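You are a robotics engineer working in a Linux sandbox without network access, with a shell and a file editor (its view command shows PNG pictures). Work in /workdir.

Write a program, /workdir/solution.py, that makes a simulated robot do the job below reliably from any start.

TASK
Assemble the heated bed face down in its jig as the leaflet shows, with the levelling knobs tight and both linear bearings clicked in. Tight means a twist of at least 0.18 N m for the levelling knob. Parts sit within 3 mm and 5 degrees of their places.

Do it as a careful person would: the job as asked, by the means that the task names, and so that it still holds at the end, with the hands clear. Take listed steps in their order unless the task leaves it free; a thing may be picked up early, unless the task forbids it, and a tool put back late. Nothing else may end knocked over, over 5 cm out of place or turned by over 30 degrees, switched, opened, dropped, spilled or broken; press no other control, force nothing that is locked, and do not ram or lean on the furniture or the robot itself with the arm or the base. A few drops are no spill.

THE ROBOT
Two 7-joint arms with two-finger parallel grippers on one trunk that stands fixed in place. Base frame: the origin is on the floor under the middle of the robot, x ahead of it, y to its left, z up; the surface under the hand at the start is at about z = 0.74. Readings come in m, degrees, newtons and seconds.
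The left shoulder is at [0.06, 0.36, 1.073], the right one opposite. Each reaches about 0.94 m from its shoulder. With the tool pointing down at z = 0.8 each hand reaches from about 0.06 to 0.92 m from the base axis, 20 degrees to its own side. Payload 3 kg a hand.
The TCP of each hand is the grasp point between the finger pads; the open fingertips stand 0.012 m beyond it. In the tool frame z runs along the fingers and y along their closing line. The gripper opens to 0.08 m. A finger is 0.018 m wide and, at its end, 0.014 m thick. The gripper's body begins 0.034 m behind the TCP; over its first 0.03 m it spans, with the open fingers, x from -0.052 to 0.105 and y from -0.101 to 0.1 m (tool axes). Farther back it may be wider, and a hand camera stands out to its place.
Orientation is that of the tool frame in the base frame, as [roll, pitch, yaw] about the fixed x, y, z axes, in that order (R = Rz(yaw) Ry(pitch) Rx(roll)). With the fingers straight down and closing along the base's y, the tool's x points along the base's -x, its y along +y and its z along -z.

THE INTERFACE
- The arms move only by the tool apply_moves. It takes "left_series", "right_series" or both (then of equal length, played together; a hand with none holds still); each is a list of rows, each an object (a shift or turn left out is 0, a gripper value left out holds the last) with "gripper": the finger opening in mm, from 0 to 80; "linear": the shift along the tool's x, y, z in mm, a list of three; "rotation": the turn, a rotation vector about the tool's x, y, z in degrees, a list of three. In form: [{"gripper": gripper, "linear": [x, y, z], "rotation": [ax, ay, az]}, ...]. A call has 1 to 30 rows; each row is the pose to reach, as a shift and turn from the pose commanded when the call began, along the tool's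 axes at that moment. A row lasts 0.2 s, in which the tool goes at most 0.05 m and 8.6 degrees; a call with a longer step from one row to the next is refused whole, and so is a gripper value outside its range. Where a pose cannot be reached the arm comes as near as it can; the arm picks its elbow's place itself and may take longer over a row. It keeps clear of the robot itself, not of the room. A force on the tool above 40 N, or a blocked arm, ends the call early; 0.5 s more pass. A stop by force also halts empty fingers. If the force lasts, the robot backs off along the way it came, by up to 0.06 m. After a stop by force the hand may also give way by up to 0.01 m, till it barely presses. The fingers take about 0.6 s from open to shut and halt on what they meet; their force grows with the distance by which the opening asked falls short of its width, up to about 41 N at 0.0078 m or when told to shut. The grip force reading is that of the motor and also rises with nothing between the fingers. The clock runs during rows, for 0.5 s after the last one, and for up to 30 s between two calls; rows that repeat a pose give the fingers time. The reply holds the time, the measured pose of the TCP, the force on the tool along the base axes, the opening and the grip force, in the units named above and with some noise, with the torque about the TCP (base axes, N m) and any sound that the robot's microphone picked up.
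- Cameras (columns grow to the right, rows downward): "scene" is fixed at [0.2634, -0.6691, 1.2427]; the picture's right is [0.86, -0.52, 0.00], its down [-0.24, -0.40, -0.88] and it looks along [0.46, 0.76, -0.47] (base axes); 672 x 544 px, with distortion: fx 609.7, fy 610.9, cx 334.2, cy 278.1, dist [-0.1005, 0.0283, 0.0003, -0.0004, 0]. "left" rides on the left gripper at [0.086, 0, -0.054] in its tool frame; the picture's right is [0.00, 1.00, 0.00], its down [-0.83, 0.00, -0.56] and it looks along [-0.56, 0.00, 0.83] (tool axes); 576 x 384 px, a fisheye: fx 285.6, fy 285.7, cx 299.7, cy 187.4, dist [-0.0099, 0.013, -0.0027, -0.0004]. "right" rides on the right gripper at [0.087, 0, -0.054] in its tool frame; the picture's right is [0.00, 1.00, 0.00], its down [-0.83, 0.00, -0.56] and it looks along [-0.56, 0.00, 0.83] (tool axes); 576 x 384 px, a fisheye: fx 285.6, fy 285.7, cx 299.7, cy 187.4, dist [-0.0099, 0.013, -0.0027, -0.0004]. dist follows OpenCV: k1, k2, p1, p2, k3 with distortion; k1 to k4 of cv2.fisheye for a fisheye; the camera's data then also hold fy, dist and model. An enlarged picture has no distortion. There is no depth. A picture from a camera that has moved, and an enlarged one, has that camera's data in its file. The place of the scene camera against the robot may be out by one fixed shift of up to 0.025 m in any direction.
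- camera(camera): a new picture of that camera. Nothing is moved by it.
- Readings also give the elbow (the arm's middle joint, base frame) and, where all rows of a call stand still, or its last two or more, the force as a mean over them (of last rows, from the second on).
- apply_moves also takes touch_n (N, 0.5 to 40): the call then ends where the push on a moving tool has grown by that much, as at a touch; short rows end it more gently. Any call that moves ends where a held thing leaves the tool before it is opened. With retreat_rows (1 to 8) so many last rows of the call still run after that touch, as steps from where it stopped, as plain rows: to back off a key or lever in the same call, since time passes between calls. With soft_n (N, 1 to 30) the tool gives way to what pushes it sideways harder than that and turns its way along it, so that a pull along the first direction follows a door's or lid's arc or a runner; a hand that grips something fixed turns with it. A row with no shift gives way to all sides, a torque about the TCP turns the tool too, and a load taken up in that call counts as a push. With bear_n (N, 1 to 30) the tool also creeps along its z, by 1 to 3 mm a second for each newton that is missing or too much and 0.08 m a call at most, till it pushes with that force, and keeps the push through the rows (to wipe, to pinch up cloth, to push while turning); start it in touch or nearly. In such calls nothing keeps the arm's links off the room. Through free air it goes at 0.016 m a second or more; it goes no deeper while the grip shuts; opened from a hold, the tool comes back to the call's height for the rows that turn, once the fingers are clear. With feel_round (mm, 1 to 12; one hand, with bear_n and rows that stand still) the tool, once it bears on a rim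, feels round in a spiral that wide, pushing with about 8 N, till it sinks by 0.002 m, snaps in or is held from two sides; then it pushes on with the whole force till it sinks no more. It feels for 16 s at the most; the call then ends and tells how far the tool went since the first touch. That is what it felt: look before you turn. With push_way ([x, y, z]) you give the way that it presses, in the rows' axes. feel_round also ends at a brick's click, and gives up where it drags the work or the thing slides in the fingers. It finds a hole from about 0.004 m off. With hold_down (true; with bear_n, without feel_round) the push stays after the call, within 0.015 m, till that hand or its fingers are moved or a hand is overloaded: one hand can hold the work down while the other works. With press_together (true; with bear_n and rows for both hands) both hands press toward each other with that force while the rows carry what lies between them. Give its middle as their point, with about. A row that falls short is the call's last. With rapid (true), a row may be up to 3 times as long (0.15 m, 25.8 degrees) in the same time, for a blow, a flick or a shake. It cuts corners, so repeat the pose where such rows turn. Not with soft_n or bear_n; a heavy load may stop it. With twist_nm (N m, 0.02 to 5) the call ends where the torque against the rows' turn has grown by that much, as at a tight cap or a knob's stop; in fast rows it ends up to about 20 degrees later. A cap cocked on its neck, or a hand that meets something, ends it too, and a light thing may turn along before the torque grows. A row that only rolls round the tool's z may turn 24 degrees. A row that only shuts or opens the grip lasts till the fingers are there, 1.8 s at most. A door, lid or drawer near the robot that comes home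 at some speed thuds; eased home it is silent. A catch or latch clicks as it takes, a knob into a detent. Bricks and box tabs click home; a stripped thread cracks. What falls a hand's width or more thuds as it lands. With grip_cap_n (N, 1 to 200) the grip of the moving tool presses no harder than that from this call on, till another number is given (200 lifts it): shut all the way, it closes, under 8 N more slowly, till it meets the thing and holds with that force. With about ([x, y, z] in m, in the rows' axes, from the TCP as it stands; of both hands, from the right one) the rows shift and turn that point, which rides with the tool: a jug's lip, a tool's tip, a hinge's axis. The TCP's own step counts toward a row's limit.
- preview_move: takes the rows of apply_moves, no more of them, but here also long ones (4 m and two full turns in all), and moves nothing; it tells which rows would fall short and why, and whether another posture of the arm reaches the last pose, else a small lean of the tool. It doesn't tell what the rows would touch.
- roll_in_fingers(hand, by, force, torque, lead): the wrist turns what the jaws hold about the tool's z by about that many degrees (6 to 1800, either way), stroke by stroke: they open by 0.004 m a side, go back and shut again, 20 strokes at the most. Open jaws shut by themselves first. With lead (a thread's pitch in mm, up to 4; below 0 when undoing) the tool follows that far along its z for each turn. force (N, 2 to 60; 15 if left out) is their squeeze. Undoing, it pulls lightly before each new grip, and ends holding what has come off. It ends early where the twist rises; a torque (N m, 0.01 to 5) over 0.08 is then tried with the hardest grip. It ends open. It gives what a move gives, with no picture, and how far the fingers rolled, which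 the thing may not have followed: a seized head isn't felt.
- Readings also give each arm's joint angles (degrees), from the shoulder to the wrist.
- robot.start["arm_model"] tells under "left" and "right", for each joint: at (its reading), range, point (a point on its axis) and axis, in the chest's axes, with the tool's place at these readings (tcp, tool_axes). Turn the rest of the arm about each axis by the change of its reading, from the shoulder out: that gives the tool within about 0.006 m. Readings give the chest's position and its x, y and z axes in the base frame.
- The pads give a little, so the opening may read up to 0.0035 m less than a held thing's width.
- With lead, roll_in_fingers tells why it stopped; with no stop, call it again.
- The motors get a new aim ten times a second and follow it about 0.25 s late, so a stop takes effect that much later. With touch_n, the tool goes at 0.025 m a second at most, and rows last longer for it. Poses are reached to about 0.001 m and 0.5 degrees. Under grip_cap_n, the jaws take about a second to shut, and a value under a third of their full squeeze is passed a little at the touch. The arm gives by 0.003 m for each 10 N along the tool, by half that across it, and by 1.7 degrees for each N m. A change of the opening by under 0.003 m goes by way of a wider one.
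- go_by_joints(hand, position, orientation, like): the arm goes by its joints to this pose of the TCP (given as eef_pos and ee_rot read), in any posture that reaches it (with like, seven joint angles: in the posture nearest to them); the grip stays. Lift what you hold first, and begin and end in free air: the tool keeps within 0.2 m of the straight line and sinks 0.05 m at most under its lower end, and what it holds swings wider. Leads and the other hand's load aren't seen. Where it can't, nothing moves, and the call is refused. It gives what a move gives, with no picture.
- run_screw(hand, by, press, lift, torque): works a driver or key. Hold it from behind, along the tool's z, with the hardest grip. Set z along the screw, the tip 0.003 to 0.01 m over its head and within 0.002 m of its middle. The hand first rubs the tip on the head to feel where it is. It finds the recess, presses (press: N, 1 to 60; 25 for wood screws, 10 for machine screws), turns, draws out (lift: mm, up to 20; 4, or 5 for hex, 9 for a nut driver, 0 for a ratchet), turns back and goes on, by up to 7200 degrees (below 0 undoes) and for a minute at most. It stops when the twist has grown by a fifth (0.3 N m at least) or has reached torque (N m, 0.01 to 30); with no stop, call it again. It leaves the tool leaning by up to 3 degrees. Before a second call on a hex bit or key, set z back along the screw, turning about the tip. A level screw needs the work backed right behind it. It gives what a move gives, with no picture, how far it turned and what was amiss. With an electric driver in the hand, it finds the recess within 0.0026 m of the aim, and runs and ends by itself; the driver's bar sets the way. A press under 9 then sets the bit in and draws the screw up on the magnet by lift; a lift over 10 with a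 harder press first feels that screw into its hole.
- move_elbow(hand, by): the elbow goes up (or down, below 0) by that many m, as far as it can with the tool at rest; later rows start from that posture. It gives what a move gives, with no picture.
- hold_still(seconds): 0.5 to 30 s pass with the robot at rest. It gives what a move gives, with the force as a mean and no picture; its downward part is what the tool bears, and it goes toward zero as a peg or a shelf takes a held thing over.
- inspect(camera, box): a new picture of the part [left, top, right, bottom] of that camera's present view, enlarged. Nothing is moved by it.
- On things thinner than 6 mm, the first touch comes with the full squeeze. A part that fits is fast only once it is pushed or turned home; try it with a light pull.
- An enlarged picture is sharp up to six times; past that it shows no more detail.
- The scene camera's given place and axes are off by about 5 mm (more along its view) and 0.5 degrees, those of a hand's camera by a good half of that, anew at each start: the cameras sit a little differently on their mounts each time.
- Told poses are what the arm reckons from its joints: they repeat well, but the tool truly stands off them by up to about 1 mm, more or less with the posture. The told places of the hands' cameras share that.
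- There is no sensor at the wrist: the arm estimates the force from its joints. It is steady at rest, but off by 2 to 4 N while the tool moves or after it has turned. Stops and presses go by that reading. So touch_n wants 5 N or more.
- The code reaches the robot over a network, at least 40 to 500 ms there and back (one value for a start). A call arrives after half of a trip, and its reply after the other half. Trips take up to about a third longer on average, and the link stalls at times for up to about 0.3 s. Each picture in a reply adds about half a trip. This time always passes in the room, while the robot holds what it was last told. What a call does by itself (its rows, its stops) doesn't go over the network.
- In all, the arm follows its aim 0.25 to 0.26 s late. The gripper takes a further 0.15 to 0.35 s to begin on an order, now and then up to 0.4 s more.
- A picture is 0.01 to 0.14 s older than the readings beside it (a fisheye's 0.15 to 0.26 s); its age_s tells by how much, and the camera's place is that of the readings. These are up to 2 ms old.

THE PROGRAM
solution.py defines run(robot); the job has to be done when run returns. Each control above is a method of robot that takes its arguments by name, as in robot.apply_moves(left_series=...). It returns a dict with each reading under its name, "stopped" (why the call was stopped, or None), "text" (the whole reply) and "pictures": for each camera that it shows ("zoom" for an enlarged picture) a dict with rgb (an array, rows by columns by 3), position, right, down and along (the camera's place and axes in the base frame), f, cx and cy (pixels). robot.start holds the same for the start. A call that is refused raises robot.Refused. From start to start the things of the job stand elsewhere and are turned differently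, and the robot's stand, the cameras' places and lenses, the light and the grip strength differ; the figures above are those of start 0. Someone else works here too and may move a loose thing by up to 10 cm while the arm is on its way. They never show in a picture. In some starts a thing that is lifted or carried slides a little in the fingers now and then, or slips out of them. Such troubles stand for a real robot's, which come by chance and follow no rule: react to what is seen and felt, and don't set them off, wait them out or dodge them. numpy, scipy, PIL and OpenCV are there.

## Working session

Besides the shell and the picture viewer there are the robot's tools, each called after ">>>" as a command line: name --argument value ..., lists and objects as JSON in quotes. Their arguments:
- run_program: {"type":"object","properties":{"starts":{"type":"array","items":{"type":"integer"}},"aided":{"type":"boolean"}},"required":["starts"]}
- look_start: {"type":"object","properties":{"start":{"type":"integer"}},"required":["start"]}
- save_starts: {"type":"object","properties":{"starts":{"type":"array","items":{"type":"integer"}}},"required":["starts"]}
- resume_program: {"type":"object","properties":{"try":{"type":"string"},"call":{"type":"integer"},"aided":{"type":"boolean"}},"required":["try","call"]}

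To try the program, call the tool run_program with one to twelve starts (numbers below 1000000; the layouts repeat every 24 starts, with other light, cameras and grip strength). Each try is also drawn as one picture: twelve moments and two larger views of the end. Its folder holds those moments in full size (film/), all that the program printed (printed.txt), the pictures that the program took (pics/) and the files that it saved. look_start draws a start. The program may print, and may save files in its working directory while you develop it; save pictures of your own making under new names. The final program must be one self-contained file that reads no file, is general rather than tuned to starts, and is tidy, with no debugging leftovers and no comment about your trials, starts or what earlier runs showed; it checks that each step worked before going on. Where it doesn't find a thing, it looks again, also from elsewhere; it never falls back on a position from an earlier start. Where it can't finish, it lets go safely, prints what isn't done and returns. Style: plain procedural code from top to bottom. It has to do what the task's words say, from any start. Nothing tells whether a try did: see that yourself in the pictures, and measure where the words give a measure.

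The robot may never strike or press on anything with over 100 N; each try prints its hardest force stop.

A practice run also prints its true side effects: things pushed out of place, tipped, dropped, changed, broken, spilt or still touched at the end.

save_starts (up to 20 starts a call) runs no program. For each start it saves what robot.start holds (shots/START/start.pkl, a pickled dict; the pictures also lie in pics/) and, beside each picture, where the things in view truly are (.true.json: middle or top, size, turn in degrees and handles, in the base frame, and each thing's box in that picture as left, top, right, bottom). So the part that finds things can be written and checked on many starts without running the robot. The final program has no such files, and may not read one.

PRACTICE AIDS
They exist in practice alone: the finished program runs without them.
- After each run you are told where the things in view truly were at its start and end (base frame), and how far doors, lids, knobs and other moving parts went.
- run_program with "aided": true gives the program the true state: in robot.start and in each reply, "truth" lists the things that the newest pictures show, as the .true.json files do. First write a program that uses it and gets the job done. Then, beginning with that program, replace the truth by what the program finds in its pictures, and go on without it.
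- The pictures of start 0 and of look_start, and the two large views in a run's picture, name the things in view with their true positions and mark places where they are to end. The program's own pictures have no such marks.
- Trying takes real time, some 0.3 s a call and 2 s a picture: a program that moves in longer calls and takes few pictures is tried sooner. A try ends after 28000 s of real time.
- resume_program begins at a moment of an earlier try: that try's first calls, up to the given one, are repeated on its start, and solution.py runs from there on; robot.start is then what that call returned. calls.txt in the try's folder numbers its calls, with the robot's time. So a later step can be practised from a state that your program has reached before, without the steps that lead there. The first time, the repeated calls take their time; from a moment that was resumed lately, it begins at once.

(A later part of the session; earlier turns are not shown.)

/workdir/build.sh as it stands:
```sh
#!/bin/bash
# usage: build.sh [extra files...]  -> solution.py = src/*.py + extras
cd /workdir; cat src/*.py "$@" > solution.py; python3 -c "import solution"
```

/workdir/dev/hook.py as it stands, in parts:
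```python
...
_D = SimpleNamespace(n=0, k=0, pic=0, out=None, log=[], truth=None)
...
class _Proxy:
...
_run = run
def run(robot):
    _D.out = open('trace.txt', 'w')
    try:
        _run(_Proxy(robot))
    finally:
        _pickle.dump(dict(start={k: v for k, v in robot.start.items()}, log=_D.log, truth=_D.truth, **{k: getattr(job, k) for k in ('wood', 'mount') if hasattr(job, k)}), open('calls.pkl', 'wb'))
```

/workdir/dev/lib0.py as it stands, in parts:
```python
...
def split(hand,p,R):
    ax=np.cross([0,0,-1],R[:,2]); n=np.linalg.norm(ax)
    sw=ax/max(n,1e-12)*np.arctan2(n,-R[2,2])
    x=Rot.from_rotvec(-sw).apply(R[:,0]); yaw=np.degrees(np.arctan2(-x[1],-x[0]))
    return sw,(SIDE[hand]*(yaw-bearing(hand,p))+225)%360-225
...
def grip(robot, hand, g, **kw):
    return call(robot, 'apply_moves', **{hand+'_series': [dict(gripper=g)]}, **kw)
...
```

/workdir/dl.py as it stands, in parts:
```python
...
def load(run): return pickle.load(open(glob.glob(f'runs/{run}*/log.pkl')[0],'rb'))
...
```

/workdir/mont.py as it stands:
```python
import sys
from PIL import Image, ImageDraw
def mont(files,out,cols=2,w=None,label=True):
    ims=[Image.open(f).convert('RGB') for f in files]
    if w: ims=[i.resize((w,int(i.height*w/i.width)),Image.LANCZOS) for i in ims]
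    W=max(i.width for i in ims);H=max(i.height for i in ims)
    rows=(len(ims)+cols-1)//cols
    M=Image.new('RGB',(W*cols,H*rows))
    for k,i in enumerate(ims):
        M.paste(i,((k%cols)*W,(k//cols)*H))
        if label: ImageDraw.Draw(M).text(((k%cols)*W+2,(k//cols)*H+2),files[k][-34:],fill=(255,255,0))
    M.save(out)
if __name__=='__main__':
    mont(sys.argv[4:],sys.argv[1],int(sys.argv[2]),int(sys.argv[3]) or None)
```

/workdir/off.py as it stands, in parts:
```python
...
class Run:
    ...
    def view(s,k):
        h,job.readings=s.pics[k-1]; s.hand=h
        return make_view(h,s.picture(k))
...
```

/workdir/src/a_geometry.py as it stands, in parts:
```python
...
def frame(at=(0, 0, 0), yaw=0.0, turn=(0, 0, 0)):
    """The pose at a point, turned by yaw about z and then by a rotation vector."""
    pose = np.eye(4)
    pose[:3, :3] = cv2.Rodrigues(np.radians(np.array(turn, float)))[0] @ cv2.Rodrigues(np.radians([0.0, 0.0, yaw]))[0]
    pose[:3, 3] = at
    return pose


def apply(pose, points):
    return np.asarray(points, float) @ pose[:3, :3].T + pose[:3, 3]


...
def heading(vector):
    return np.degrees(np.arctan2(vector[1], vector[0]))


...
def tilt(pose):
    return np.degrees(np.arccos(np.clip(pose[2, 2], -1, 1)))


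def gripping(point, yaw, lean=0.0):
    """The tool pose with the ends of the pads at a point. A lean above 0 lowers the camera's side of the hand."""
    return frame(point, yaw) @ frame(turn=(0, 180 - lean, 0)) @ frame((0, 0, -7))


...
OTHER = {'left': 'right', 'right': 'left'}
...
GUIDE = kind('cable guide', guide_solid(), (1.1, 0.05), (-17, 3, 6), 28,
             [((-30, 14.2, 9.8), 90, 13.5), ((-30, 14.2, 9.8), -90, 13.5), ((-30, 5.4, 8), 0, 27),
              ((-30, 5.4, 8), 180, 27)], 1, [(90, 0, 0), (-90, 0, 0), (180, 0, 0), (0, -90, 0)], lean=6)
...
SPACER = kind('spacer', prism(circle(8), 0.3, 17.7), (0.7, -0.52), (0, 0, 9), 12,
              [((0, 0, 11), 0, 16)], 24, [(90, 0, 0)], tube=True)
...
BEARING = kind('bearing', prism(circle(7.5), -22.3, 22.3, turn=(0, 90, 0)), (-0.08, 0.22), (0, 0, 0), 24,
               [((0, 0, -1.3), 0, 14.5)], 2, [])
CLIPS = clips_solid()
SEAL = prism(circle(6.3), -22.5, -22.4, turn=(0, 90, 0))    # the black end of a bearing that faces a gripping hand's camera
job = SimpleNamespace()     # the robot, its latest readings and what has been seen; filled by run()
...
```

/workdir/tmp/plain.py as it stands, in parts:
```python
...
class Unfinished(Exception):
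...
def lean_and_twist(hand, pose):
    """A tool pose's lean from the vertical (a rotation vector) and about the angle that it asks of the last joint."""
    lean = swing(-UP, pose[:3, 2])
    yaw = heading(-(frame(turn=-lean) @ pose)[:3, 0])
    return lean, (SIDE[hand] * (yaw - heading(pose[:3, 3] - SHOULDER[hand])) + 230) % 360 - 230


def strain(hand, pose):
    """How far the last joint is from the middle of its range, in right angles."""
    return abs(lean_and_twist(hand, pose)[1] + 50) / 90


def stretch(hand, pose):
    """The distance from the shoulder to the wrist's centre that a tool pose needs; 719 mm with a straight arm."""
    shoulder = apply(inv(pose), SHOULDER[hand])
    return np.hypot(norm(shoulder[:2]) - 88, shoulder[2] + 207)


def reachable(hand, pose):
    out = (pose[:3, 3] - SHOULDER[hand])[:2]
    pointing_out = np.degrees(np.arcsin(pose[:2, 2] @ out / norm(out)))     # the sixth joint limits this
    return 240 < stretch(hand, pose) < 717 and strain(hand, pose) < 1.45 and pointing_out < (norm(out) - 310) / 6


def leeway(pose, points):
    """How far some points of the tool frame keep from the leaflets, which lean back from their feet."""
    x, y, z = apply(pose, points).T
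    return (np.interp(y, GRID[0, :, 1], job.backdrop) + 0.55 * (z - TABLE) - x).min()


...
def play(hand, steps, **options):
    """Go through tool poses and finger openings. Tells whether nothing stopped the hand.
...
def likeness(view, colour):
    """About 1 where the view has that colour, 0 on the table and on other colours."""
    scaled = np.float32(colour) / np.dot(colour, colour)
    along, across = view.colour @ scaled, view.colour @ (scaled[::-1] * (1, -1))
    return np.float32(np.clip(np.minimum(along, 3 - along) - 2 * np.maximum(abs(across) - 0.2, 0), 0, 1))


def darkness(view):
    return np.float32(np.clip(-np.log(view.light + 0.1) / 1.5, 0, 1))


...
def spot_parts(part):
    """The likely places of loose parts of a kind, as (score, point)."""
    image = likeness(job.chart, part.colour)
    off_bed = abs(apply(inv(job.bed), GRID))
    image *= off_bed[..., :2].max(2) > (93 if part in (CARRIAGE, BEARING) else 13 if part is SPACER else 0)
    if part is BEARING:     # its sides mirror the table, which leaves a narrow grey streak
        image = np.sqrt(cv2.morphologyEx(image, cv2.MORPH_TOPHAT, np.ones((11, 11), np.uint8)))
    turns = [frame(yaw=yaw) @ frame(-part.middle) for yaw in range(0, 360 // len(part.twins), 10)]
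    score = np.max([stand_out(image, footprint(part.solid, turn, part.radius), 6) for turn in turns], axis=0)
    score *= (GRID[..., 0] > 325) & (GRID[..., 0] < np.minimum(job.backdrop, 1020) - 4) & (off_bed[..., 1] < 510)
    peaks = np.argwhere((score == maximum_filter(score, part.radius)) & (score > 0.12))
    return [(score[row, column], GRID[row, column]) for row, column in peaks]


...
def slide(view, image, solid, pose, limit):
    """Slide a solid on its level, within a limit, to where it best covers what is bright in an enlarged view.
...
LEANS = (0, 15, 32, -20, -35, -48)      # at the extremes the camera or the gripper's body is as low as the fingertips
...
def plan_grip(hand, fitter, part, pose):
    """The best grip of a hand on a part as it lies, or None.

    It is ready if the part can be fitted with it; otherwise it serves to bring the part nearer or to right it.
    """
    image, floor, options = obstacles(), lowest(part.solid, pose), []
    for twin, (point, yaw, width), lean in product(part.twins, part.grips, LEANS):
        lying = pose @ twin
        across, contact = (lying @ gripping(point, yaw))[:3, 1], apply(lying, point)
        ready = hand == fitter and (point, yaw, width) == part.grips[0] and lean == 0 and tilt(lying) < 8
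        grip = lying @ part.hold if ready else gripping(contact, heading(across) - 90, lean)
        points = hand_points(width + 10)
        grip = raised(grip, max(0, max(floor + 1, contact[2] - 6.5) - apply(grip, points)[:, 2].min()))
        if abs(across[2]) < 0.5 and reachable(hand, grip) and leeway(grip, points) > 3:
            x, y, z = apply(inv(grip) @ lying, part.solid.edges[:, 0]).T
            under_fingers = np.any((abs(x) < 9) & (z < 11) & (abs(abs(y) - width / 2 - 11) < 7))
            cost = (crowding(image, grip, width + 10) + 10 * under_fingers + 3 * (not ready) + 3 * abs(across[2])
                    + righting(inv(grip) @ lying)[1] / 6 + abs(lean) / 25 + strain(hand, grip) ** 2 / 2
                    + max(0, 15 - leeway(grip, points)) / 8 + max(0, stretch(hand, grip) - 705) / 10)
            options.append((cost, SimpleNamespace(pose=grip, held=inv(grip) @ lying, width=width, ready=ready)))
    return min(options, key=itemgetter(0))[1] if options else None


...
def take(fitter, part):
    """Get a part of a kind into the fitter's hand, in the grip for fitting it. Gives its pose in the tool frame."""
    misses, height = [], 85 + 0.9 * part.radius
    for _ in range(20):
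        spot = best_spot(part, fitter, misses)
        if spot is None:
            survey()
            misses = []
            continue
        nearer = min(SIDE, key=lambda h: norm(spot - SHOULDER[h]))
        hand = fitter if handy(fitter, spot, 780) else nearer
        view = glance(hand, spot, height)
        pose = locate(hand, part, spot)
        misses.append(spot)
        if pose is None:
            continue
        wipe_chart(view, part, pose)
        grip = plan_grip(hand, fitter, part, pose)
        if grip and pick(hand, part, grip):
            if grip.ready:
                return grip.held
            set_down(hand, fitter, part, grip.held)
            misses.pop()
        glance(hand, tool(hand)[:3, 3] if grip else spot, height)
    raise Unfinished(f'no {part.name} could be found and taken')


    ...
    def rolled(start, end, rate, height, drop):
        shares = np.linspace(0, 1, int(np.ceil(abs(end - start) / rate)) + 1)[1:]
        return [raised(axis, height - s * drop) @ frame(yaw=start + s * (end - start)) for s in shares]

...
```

View /workdir/tmp/m.png

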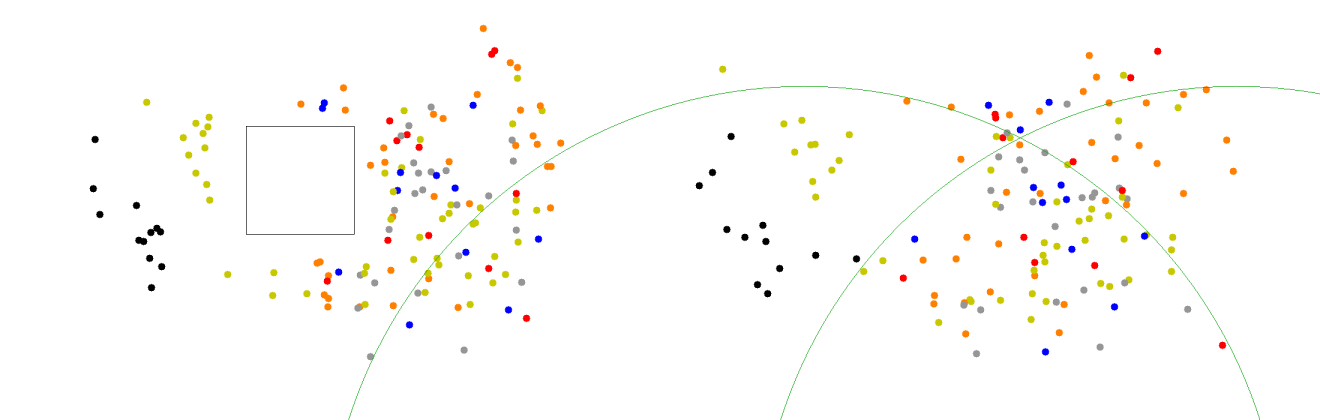

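```bash
cd /workdir && cat > ed.py <<'E'
def sub(name, *pairs):
    import glob
    p=(glob.glob(f'/workdir/src/{name}_*.py') or [name])[0]; s=open(p).read()
    for a,b in zip(pairs[::2],pairs[1::2]):
        assert s.count(a)==1,(p,s.count(a),a)
        s=s.replace(a,b)
    open(p,'w').write(s)
E
python3 - <<'E'
from ed import sub
sub('a','''def gripping(point, yaw, lean=0.0):
    """The tool pose with the ends of the pads at a point. A lean above 0 lowers the camera's side of the hand."""
    return frame(point, yaw) @ frame(turn=(0, 180 - lean, 0)) @ frame((0, 0, -7))''','''def gripping(point, yaw, lean=0.0, roll=0.0):
    """The tool pose with the pads' ends at a point. A lean above 0 lowers the camera; a roll lowers one finger."""
    return frame(point, yaw) @ frame(turn=(roll, 0, 0)) @ frame(turn=(0, 180 - lean, 0)) @ frame((0, 0, -7))''',
"[((0, 0, -1.3), 0, 14.5)], 2, [])","[((0, 0, -1.3), 0, 14.5), ((0, 0, 0), 90, 44.5)], 2, [])")
sub('b',"return 240 < stretch(hand, pose) < 717 and strain(hand, pose) < 1.45 and pointing_out < (norm(out) - 310) / 6",
"""return (240 < stretch(hand, pose) < 717 and -198 < lean_and_twist(hand, pose)[1] < 80
            and pointing_out < (norm(out) - 310) / 6)""")
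sub('e','''    if part is BEARING:
        guess = slide(view, darkness(view), SEAL, guess, 9)[1]
''','''    if part is BEARING:
        sight = apply(inv(guess), view.eye[:3, 3]) - SEAL.edges[:, 0].mean(0)
        if sight[0] > -0.25 * norm(sight):      # its end is not in view, so only a rough pose is to be had
            score, pose = slide(view, likeness(view, part.colour), part.solid, guess, 6)
            return pose if score > 0.15 else None
        guess = slide(view, darkness(view), SEAL, guess, 9)[1]
''')
sub('f',"for twin, (point, yaw, width), lean in product(part.twins, part.grips, LEANS):","for twin, (point, yaw, width), lean, roll in product(part.twins, part.grips, LEANS, (0, -12, 12)):",
"and lean == 0 and tilt(lying) < 8","and lean == roll == 0 and tilt(lying) < 8",
"gripping(contact, heading(across) - 90, lean)","gripping(contact, heading(across) - 90, lean, roll)",
"+ max(0, 15 - leeway(grip, points)) / 8 + max(0, stretch(hand, grip) - 705) / 10)","+ max(0, 15 - leeway(grip, points)) / 8 + max(0, stretch(hand, grip) - 705) / 10\n                    + abs(roll) * width / 50)",
"SimpleNamespace(pose=grip, held=inv(grip) @ lying, width=width, ready=ready)","SimpleNamespace(hand=hand, pose=grip, held=inv(grip) @ lying, width=width, ready=ready)",
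"""        grip = plan_grip(hand, fitter, part, pose)
""","""        grip = plan_grip(hand, fitter, part, pose) or plan_grip(OTHER[hand], fitter, part, pose)
        hand = grip.hand if grip else hand
""")
sub('dev/hook.py','''    try:
        _run(_Proxy(robot))''','''    proxy = _Proxy(robot)
    if robot.start.get('clock', 1) > 0:
        path = open('/workdir/tmp/resume.txt').read().strip()
        state = _pickle.load(open('/workdir/runs/' + path, 'rb'))
        proxy.start = {**state['readings'], 'pictures': state['lens']}
        done, inner = list(state['fitted']), globals()['fit_part']
        def _load():
            vars(job).update(state); job.fitted = []
            job.readings.update(robot.start)
        def _skip(part, place):
            if len(job.fitted) < len(done): job.fitted.append((part.solid, done[len(job.fitted)][1]))
            else: inner(part, place)
        globals().update(find_bed=_load, fit_part=_skip)
        _D.n = int(path.split('state')[1].split('.')[0])
    try:
        _run(proxy)''')
E
./build.sh dev/hook.py; echo 013_start0/state207.pkl > tmp/resume.txt
cat > tmp/g1.py <<'E'
exec(open('/workdir/off.py').read())
import time
vars(job).update(pickle.load(open('runs/013_start4/state22.pkl','rb')))
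for part,z in ((GUIDE,740),(BEARING,747.5)):
  for x in (880,900,920,940):
    out=''
    for yaw in range(0,360,15):
        g=plan_grip('right','left',part,frame((x,-250,z),yaw)@frame((*-part.middle[:2],0)))
        out+='-' if g is None else 'r' if abs(g.pose[2,1])>.1 else 'o'
    print(part.name,x,out)
t=time.time(); plan_grip('right','left',SPACER,frame((600,-250,740))); print(time.time()-t)
E
python3 tmp/g1.py; sed -n 205,209p runs/013_start0/calls.txt | cut -c1-150
```

```text
cable guide 880 oooooooooooooooooooooooo
cable guide 900 oooooooooorooooorroooooo
cable guide 920 ooooroooorrroorr--roorrr
cable guide 940 ooorrooor----------r----
bearing 880 oooooooooooooooooooooooo
bearing 900 oooorroooorooooorrooooro
bearing 920 ooorrrooorrrooorrrooorrr
bearing 940 oor--roor--roor--roor--r
0.5734100341796875
205 326.1 s apply_moves
206 327.7 s apply_moves
207 327.9 s inspect
208 329.9 s apply_moves
209 330.2 s inspect
```

>>> resume_program --try "013_start0" --call 207 --aided true

```text
start 0: the program crashed; ended at 496 s after 73 calls; force stops 0; side effects: hb knob3 is still touched; picture: runs/014_start0/film.png
truly, at the start (base frame, m): cable guide middle [0.605, -0.006, 0.747], turned 43.0 degrees; short silicone spacer middle [0.688, -0.022, 0.747], turned -110.0 degrees; silicone spacer middle [0.569, 0.107, 0.749], turned -81.0 degrees; silicone spacer middle [0.759, 0.001, 0.749], turned 66.0 degrees; silicone spacer middle [0.666, -0.142, 0.749], turned 145.0 degrees; bed carriage middle [0.773, 0.482, 0.749], turned 150.0 degrees; linear bearing middle [0.827, -0.078, 0.747], turned -152.0 degrees; linear bearing middle [0.422, -0.133, 0.747], turned 171.0 degrees; levelling knob middle [0.717, 0.314, 0.747], turned -54.0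 degrees; levelling knob middle [0.821, -0.263, 0.747], turned -138.0 degrees; levelling knob middle [0.534, -0.181, 0.747], turned -20.0 degrees; levelling knob middle [0.548, 0.261, 0.747], turned -138.0 degrees; heated bed middle [0.705, 0.14, 0.758], turned -90.0 degrees; pinned planet carrier middle [0.63, -0.345, 0.755], turned -70.0 degrees; bare stepper motor middle [0.62, -0.455, 0.771], turned -86.0 degrees
truly, at the end (base frame, m): cable guide middle [0.781, 0.083, 0.75], turned -90.0 degrees; short silicone spacer middle [0.775, 0.07, 0.753], turned -100.0 degrees; silicone spacer middle [0.775, 0.209, 0.752], turned -77.0 degrees; silicone spacer middle [0.636, 0.07, 0.752], turned 110.0 degrees; silicone spacer middle [0.635, 0.209, 0.752], turned -159.0 degrees; bed carriage middle [0.705, 0.139, 0.77], turned 90.0 degrees; linear bearing middle [0.827, -0.078, 0.747], turned -152.0 degrees; linear bearing middle [0.422, -0.133, 0.747], turned 171.0 degrees; levelling knob middle [0.717, 0.314, 0.747], turned -54.0 degrees; levelling knob middle [0.821, -0.263, 0.747], turned -138.0 degrees; levelling knob middle [0.534, -0.181, 0.747], turned -20.0 degrees; levelling knob middle [0.775, 0.07, 0.77], turned 162.0 degrees; heated bed middle [0.705, 0.14, 0.758], turned -90.0 degrees; leaflet middle [0.969, 0.12, 0.873], turned -90.0 degrees; bare stepper motor middle [0.62, -0.455, 0.771], turned -86.0 degrees; pinned planet carrier middle [0.63, -0.345, 0.755], turned -70.0 degrees
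Traceback (most recent call last):
  File "solution.py", line 1127, in run
    _run(proxy)
    ~~~~^^^^^^^
  File "solution.py", line 1044, in run
    fit_part(part, place)
    ~~~~~~~~^^^^^^^^^^^^^
  File "solution.py", line 1123, in _skip
    else: inner(part, place)
          ~~~~~^^^^^^^^^^^^^
  File "solution.py", line 1103, in _f
    r = g(*a, **k)
  File "solution.py", line 1001, in fit_part
    tight = part is not KNOB or tighten(hand, seat)
                                ~~~~~~~^^^^^^^^^^^^
  File "solution.py", line 1103, in _f
    r = g(*a, **k)
  File "solution.py", line 976, in tighten
    play(hand, [49, *rolled(angle, angle - back, 20, height, 0), 0] * (back > 0)
               ~~~~~~~~~~~~~~~~~~~~~~~~~~~~~~~~~~~~~~~~~~~~~~~~~~~~~^~~~~~~~~~~~
TypeError: can't multiply sequence by non-int of type 'numpy.bool'
```

```bash
cd /workdir; awk '/seated<fit_part/{f=1} f' runs/014_start0/trace.txt | cut -c1-200
```

```text
  fit5 pic12 seated<fit_part at=[703.9 138.6 760.9] d=[ 0.4 -0.2  0.4 -0.1  0.1 -0. ] q=0.88
  > seated(left, carriage, [704.1 139.1 760.6]y-90t0) -> True
  > fit_part(carriage, [ 0.  0. 21.]y-90t0) -> None
== call 234 (knob, [ 70. -70.  24.]y0t0)
  > plan_seat(knob, [ 70. -70.  24.]y0t0) -> (left, [ 70. -70.  24.]y-60t0)
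#235 366 l fly<cross<travel [703.3 139.1 889.4] F=[ 1 -1 -3] Tz=-0.01 g=79.9/0 q=34,-55 
  fit6 pic16 measure_bed<fit_part at=[704.  139.  739.5] d=[-0.1 -0.1 -0.1 -0.  -0.  -0.1] q=0.72
  > best_spot(knob, left, ()) -> [550. 260. 745.]
#240 372 l fly<cross<travel [550.  260.6 844.1] F=[ 2 -1  3] Tz=0.12 g=79.9/0 q=22,10 
  > match(.., knob, [550. 260. 745.]) -> (0.72, [548.4 260.8 740. ]y10t0)
  fit7 pic18 refine<measure_loose at=[548.7 260.7 740.1] d=[ 0.3 -0.1  0.1 -0.  -0.   2.7] q=0.99
  > plan_grip(left, left, knob, [548.7 260.7 740.1]y13t0) -> hand=left pose=[548.7 260.7 754.1]y133t180 held=[-0.  0. 14.]y-180t180 width=39.50 ready=True
#243 375 l fly<cross<travel [549.5 261.4 811.8] F=[ 1 -2  1] Tz=0.02 g=79.9/0 q=25,-20 
  fit8 pic19 refine<measure_loose at=[548.7 260.7 739.9] d=[-0.  -0.  -0.2  0.   0.   0.2] q=1.00
#245 377 l pick<take<fit_part [549.4 261.3 811.8] F=[ 0 -2  2] Tz=0.06 g=50.2/0 q=25,-20 
#246 378 l fly<pick<take [548.6 260.5 775.5] F=[0 0 2] Tz=-0.04 g=50.2/0 q=21,-16 
#247 380 l creep<pick<take [549.2 260.5 754.1] F=[-1 -2  0] Tz=0.19 g=50.2/0 q=19,-13 
#248 382 l pick<take<fit_part [549.2 260.6 754.1] F=[-1 -1 -3] Tz=0.14 g=38.6/41 q=19,-13 
#249 384 l fly<pick<take [548.5 260.6 811.5] F=[ 0  0 -5] Tz=-0.06 g=38.6/41 q=26,-19 
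  > pick(left, knob, hand=left pose=[548.7 260.7 754.1]y133t180 held=[-0.  0. 14.]y-180t180 width=39.50 ready=True) -> True
#250 387 l fly<cross<travel [774.   69.1 811.8] F=[-1 -2 -2] Tz=0.02 g=38.6/41 q=24,-28 
  fit9 pic20 refine<measure_held at=[774.1  68.9 797.7] d=[-0.2 -0.1  0.1 -0.3  0.1  0.3] q=0.99
#252 389 l fly<insert<fit_part [773.9  69.1 794.7] F=[-2  0 -1] Tz=0.1 g=38.6/41 q=24,-28 
#253 390 l creep<sink<insert [774.3  69.3 786.2] F=[-1 -2  0] Tz=-0.02 g=38.6/40 q=23,-28 
#254 392 l creep<sink<insert [774.9  69.4 782.2] F=[1 2 5] Tz=0.09 g=38.6/40 q=23,-27 
  > sink(left, [774.2  69.4 782.5]y121t180, (3.50, -2.50)) -> True
  > insert(left, knob, [-0.  0. 14.]y-180t180, [774.2  69.2 763.5]y-60t0) -> True
#255 395 l tighten<fit_part [775.1  69.4 782. ] F=[3 1 0] Tz=0.11 g=38.6/40 q=23,-28 
#256 396 l tighten<fit_part [775.2  69.5 781.8] F=[-3 -1  0] Tz=-0.19 g=38.6/41 q=36,-113 
#257 401 l tighten<fit_part [775.1  69.5 782. ] F=[-2  2  2] Tz=-0.15 g=38.6/41 q=10,57 
#258 405 l tighten<fit_part [776.1  69.9 781.8] F=[ 2  0 -3] Tz=0.08 g=38.6/41 q=35,-113 
#259 409 l tighten<fit_part [775.1  69.8 781.5] F=[ 0 -1  2] Tz=-0.02 g=38.6/41 q=10,57 
#260 413 l tighten<fit_part [775.6  70.  781.1] F=[ 2  0 -5] Tz=0.06 g=38.6/40 q=35,-114 
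#261 418 l tighten<fit_part [775.3  69.9 781.2] F=[ 1  1 -1] Tz=0.01 g=38.6/40 q=9,56 
#262 422 l tighten<fit_part [775.3  69.8 780.8] F=[ 0 -2 -3] Tz=0.1 g=38.6/41 q=35,-114 
#263 427 l tighten<fit_part [775.   69.6 780.8] F=[-1 -1  1] Tz=0.1 g=38.6/40 q=8,56 
#264 430 l tighten<fit_part [775.6  69.9 780.3] F=[-4  4 -2] Tz=-0.13 g=38.6/41 q=34,-114 
#265 434 l tighten<fit_part [775.4  69.9 780.9] F=[ 0  1 -1] Tz=-0.05 g=38.6/41 q=8,56 
#266 438 l tighten<fit_part [775.3  69.8 780.4] F=[ 0 -1 -2] Tz=0.01 g=38.6/40 q=34,-114 
#267 442 l tighten<fit_part [775.3  69.7 780.3] F=[0 0 0] Tz=-0.05 g=38.6/40 q=9,56 
#268 445 l tighten<fit_part [775.5  70.  779.7] F=[-2  0 -2] Tz=0.04 g=38.6/41 q=35,-114 
#269 450 l tighten<fit_part [775.3  69.7 779. ] F=[2 0 1] Tz=-0.02 g=38.6/41 q=9,56 
#270 455 l tighten<fit_part [775.4  69.6 778.6] F=[-1 -1 -4] Tz=0.08 g=38.6/42 q=35,-113 
#271 459 l tighten<fit_part [775.   69.6 779.7] F=[-3  2  2] Tz=0.05 g=38.6/41 q=9,56 
#272 463 l tighten<fit_part [775.5  69.9 779.3] F=[-3 -4 -1] Tz=-0.03 g=38.6/41 q=35,-114 
#273 468 l tighten<fit_part [775.3  70.  779.1] F=[0 2 2] Tz=-0.02 g=38.6/41 q=8,56 
#274 471 l tighten<fit_part [775.3  69.5 778.7] F=[ 0 -2 -2] Tz=0.12 g=38.6/41 q=34,-114 
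#275 476 l tighten<fit_part [775.4  69.6 778.9] F=[ 0 -2  0] Tz=0.09 g=38.6/41 q=8,56 
#276 479 l tighten<fit_part [775.6  69.9 778.3] F=[ 1  0 -4] Tz=-0.08 g=38.6/41 q=34,-114 
#277 483 l tighten<fit_part [775.1  69.7 777.9] F=[2 1 0] Tz=-0.11 g=38.3/41 q=8,56 
#278 487 l tighten<fit_part [775.4  69.9 777.4] F=[-3 -1 -3] Tz=0.01 g=38.3/41 q=34,-114 
#279 492 l tighten<fit_part [775.5  69.9 777.7] F=[ 0 -2 -1] Tz=-0.03 g=38.3/41 q=8,56 
#280 496 l tighten<fit_part [775.2  69.5 777.4] F=[ 0  1 -4] Tz=-0.03 g=38.3/41 q=28,-69 !! stopped in row 10 (left hand): the torque grew by the amount asked
```

```bash
cd /workdir && python3 - <<'E'
from ed import sub
sub('g','''            back = 30 * (angle > last - 20 and angle >= first + 20)
            play(hand, [49, *rolled(angle, angle - back, 20, height, 0), 0] * (back > 0)
                 + rolled(angle - back, angle - back + 20, 5, height, 0))
            angle += 20 - back
''','''            if angle > last - 20:
                play(hand, [49, *rolled(angle, angle - 30, 20, height, 0), 0])
                angle -= 30
            play(hand, rolled(angle, angle + 20, 5, height, 0))
            angle += 20
''')
E
./build.sh dev/hook.py; echo 014_start0/state234.pkl > tmp/resume.txt;  sed -n '1,2p;232,236p' runs/014_start0/calls.txt | cut -c1-150
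```

```text
1 3.1 s apply_moves
2 5.0 s apply_moves
232 362.5 s apply_moves
233 364.2 s apply_moves
234 364.5 s inspect
235 366.2 s apply_moves
236 366.5 s inspect
```

>>> resume_program --try "014_start0" --call 234 --aided true

```text
start 0: the program ran to its end; ended at 1034 s after 333 calls; force stops 0; side effects: none; picture: runs/015_start0/film.png
truly, at the start (base frame, m): cable guide middle [0.605, -0.006, 0.747], turned 43.0 degrees; short silicone spacer middle [0.688, -0.022, 0.747], turned -110.0 degrees; silicone spacer middle [0.569, 0.107, 0.749], turned -81.0 degrees; silicone spacer middle [0.759, 0.001, 0.749], turned 66.0 degrees; silicone spacer middle [0.666, -0.142, 0.749], turned 145.0 degrees; bed carriage middle [0.773, 0.482, 0.749], turned 150.0 degrees; linear bearing middle [0.827, -0.078, 0.747], turned -152.0 degrees; linear bearing middle [0.422, -0.133, 0.747], turned 171.0 degrees; levelling knob middle [0.717, 0.314, 0.747], turned -54.0 degrees; levelling knob middle [0.821, -0.263, 0.747], turned -138.0 degrees; levelling knob middle [0.534, -0.181, 0.747], turned -20.0 degrees; levelling knob middle [0.548, 0.261, 0.747], turned -138.0 degrees; heated bed middle [0.705, 0.14, 0.758], turned -90.0 degrees; pinned planet carrier middle [0.63, -0.345, 0.755], turned -70.0 degrees; bare stepper motor middle [0.62, -0.455, 0.771], turned -86.0 degrees
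truly, at the end (base frame, m): cable guide middle [0.78, 0.083, 0.75], turned -90.0 degrees; short silicone spacer middle [0.775, 0.07, 0.753], turned -101.0 degrees; silicone spacer middle [0.635, 0.07, 0.752], turned 110.0 degrees; silicone spacer middle [0.635, 0.21, 0.752], turned -159.0 degrees; bed carriage middle [0.705, 0.14, 0.77], turned 90.0 degrees; linear bearing middle [0.827, -0.078, 0.747], turned -152.0 degrees; linear bearing middle [0.422, -0.133, 0.747], turned 171.0 degrees; levelling knob middle [0.775, 0.21, 0.77], turned -106.0 degrees; levelling knob middle [0.821, -0.263, 0.747], turned -138.0 degrees; levelling knob middle [0.621, 0.34, 0.747], turned 44.0 degrees; levelling knob middle [0.775, 0.07, 0.77], turned 130.0 degrees; bare stepper motor middle [0.62, -0.455, 0.771], turned -86.0 degrees; pinned planet carrier middle [0.63, -0.345, 0.755], turned -70.0 degrees
Stopped: the knob would not go in. Not done: knob, knob, knob, bearing, bearing
```

```bash
cd /workdir; grep -A9 -m2 'torque grew' runs/015_start0/trace.txt | cut -c1-170; grep -E '^==|seated|tighten\(|insert\(|sink\(|pick\(' runs/015_start0/trace.txt | cut -c1-150
```

```text
#280 493 l tighten<fit_part [775.   69.9 777.1] F=[-4  1 -3] Tz=-0.1 g=38.6/41 q=30,-80 !! stopped in row 11 (left hand): the torque grew by the amount asked
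#281 494 l tighten<fit_part [774.8  69.9 777.1] F=[-6  6 -2] Tz=0.4 g=38.6/41 q=32,-98 
#282 496 l tighten<fit_part [774.8  70.  777.1] F=[ 0  0 -6] Tz=0.1 g=49.5/0 q=32,-98 
  > tighten(left, [774.3  69.3 763.5]y-60t0) -> True
#283 498 l let_go<fit_part [774.8  70.  777.2] F=[-1  0 -6] Tz=0.11 g=54.5/0 q=32,-98 
#284 500 l fly<let_go<fit_part [775.   69.4 831.9] F=[-2 -2 -6] Tz=-0.06 g=54.5/0 q=34,-98 
#285 501 l let_go<fit_part [775.   69.3 831.9] F=[-2 -2 -6] Tz=-0.06 g=79.9/0 q=34,-98 
  fit5 pic9 refine<seated at=[774.4  69.6 763.9] d=[-0.2  0.2  0.4  0.4 -0.1  9.7] q=1.00
  > seated(left, knob, [774.3  69.3 763.5]y-60t0) -> True
  > fit_part(knob, [ 70. -70.  24.]y0t0) -> None
--
#332 632 l tighten<fit_part [775.  209.9 778.7] F=[ 0 -2 -4] Tz=-0.23 g=38.3/41 q=25,-56 !! stopped in row 9 (left hand): the torque grew by the amount asked
#333 633 l tighten<fit_part [775.2 209.7 778.7] F=[ 1 -2 -4] Tz=0.53 g=38.3/41 q=27,-73 
#334 635 l tighten<fit_part [776.1 210.  777.5] F=[-1 -3 -6] Tz=-0.01 g=49.5/0 q=28,-74 
  > tighten(left, [774.9 209.6 763.9]y-60t0) -> True
#335 636 l let_go<fit_part [776.1 210.  777.7] F=[-2 -3 -7] Tz=0.03 g=54.5/0 q=27,-74 
#336 638 l fly<let_go<fit_part [776.6 209.9 832.8] F=[ 1 -3 -5] Tz=-0.03 g=54.5/0 q=29,-74 
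#337 639 l let_go<fit_part [776.6 209.9 832.7] F=[ 1 -2 -5] Tz=-0.01 g=79.9/0 q=29,-74 
  fit10 pic18 refine<seated at=[775.1 208.6 764.4] d=[ 0.9 -0.4  0.5 -0.4  0.3  1.3] q=0.27
  > seated(left, knob, [774.9 209.6 763.9]y-60t0) -> False
#339 644 l fly<cross<travel [776.8 209.7 869.7] F=[ 3 -1 -2] Tz=0.07 g=79.9/0 q=16,8 
== call 234 (knob, [ 70. -70.  24.]y0t0)
  > pick(left, knob, hand=left pose=[548.9 260.5 753.9]y133t180 held=[-0.  0. 14.]y-180t180 width=39.50 ready=True) -> True
  > sink(left, [774.5  69.1 782.2]y121t180, (3.50, -2.50)) -> True
  > insert(left, knob, [-0.  0. 14.]y-180t180, [774.3  69.3 763.5]y-60t0) -> True
  > tighten(left, [774.3  69.3 763.5]y-60t0) -> True
  fit5 pic9 refine<seated at=[774.4  69.6 763.9] d=[-0.2  0.2  0.4  0.4 -0.1  9.7] q=1.00
  > seated(left, knob, [774.3  69.3 763.5]y-60t0) -> True
== call 286 (knob, [70. 70. 24.]y0t0)
  > pick(left, knob, hand=left pose=[717.7 314.4 753.9]y126t180 held=[-0.  0. 14.]y180t180 width=39.50 ready=True) -> True
  > sink(left, [774.9 209.8 782.9]y120t180, (3.50, -2.50)) -> True
  > insert(left, knob, [-0.  0. 14.]y180t180, [774.9 209.6 763.9]y-60t0) -> True
  > tighten(left, [774.9 209.6 763.9]y-60t0) -> True
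  fit10 pic18 refine<seated at=[775.1 208.6 764.4] d=[ 0.9 -0.4  0.5 -0.4  0.3  1.3] q=0.27
  > seated(left, knob, [774.9 209.6 763.9]y-60t0) -> False
  > pick(left, knob, hand=left pose=[ 533.5 -181.8  754. ]y71t180 held=[ 0.  0. 14.]y-180t180 width=39.50 ready=True) -> True
  > sink(left, [774.9 209.3 782. ]y119t180, (3.50, -2.50)) -> False
  > sink(left, [774.8 209.4 782. ]y119t179, (3.50, -2.50)) -> False
  > sink(left, [774.8 209.4 782. ]y119t179, (3.50, -2.50)) -> False
  > insert(left, knob, [ 0.  0. 14.]y-180t180, [774.9 209.1 763.5]y-60t0) -> False
  > pick(left, knob, hand=left pose=[620.8 339.8 754. ]y135t180 held=[-0.  0. 14.]y180t180 width=39.50 ready=True) -> True
  > sink(left, [775.5 208.9 782. ]y120t179, (3.50, -2.50)) -> False
  > sink(left, [775.5 209.  782. ]y120t179, (3.50, -2.50)) -> False
  > sink(left, [775.4 209.1 782. ]y120t179, (3.50, -2.50)) -> False
  > insert(left, knob, [-0.  0. 14.]y180t180, [775.2 209.  763.4]y-60t0) -> False
  > pick(left, knob, hand=left pose=[620.7 340.3 753.9]y134t180 held=[-0.  0. 14.]y-180t180 width=39.50 ready=True) -> True
  > insert(left, knob, [-0.  0. 14.]y-180t180, [775.2 209.1 763.4]y-60t0) -> False
  > pick(left, knob, hand=left pose=[620.9 340.2 754. ]y134t180 held=[-0.  0. 14.]y-180t180 width=39.50 ready=True) -> True
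  > insert(left, knob, [-0.  0. 14.]y-180t180, [775.  209.2 763.7]y-60t0) -> False
  > pick(left, knob, hand=left pose=[620.6 340.3 754. ]y135t180 held=[-0.  0. 14.]y180t180 width=39.50 ready=True) -> True
  > sink(left, [775.1 209.1 782.2]y120t179, (3.50, -2.50)) -> False
  > sink(left, [775.  209.2 782.2]y120t179, (3.50, -2.50)) -> False
  > sink(left, [775.  209.2 782.2]y120t179, (3.50, -2.50)) -> False
  > insert(left, knob, [-0.  0. 14.]y180t180, [775.  208.8 763.5]y-60t0) -> False
```

```bash
cd /workdir && grep -E 'measure_held' runs/015_start0/trace.txt | cut -c1-150; python3 mont.py tmp/m.png 3 420 runs/015_start0/fit005* runs/015_start0/fit010* runs/015_start0/fit009*
```

```text
  fit4 pic8 refine<measure_held at=[773.7  69.1 798.1] d=[ 0.3 -0.1 -0.1 -0.1  0.2  0.3] q=0.97
  fit9 pic17 refine<measure_held at=[775.  209.5 798.3] d=[-0.1 -0.1  0.   0.2  0.2 -0. ] q=1.00
  fit14 pic27 refine<measure_held at=[774.2 209.8 798.3] d=[-0.1 -0.1 -0.4  0.   0.4 -0.3] q=0.78
  fit15 pic28 refine<measure_held at=[775.2 208.9 797.7] d=[-0.1 -0.   0.  -0.1  0.3 -0. ] q=0.78
  fit16 pic29 refine<measure_held at=[774.9 209.  798.6] d=[ 0.   0.  -0.   0.   0.4 -0.1] q=0.77
  fit17 pic30 refine<measure_held at=[776.5 208.3 798.5] d=[-0.3 -0.1 -0.4 -0.1  1.3 -0.2] q=0.80
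  fit21 pic40 refine<measure_held at=[775.  209.4 799. ] d=[ 0.3 -0.1 -0.2 -0.9  0.4  0.1] q=0.76
  fit22 pic41 refine<measure_held at=[775.  209.  798.2] d=[-0.  -0.   0.  -0.1  0.3 -0.1] q=0.81
  fit23 pic42 refine<measure_held at=[775.4 209.1 798.3] d=[-0.  -0.  -0.  -0.   0.3  0. ] q=0.76
  fit24 pic43 refine<measure_held at=[775.6 207.8 797.5] d=[ 0.2 -0.1 -0.2 -0.8  1.1  0.2] q=0.79
  fit28 pic53 refine<measure_held at=[775. 209. 798.] d=[ 0.1 -0.1 -0.4 -0.7  0.2  0.1] q=0.75
  fit29 pic53 refine<measure_held at=[775.  209.1 798.1] d=[ 0.1 -0.1 -0.5 -0.8  0.3  0.1] q=0.75
  fit30 pic54 refine<measure_held at=[775.5 209.  807.7] d=[-0.1 -0.1 -0.2 -0.7  0.   0.2] q=0.89
  fit34 pic64 refine<measure_held at=[775.2 209.9 798.4] d=[ 0.3 -0.1 -0.1  0.   0.6 -0.2] q=0.73
  fit35 pic64 refine<measure_held at=[775.2 210.  798.4] d=[ 0.4 -0.1 -0.1 -0.   0.7 -0.3] q=0.75
  fit36 pic65 refine<measure_held at=[775.5 209.5 808.1] d=[ 0.  -0.1  0.1  0.   0.3 -0.1] q=0.89
  fit40 pic75 refine<measure_held at=[775.3 207.7 798.6] d=[-0.2 -0.1 -0.2 -0.9  0.2  0.2] q=0.78
  fit41 pic76 refine<measure_held at=[774.8 208.5 798.4] d=[-0.1 -0.   0.1 -0.1  0.2 -0. ] q=0.79
  fit42 pic77 refine<measure_held at=[774.8 208.5 797.7] d=[ 0.  -0.  -0.  -0.1  0.4  0. ] q=0.81
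  fit43 pic78 refine<measure_held at=[777.  207.  797.5] d=[-0.3 -0.1 -0.2 -0.9  1.1  0.1] q=0.72
  fit44 pic78 refine<measure_held at=[777.  207.1 797.6] d=[-0.2 -0.1 -0.3 -1.1  1.3  0.1] q=0.75
```

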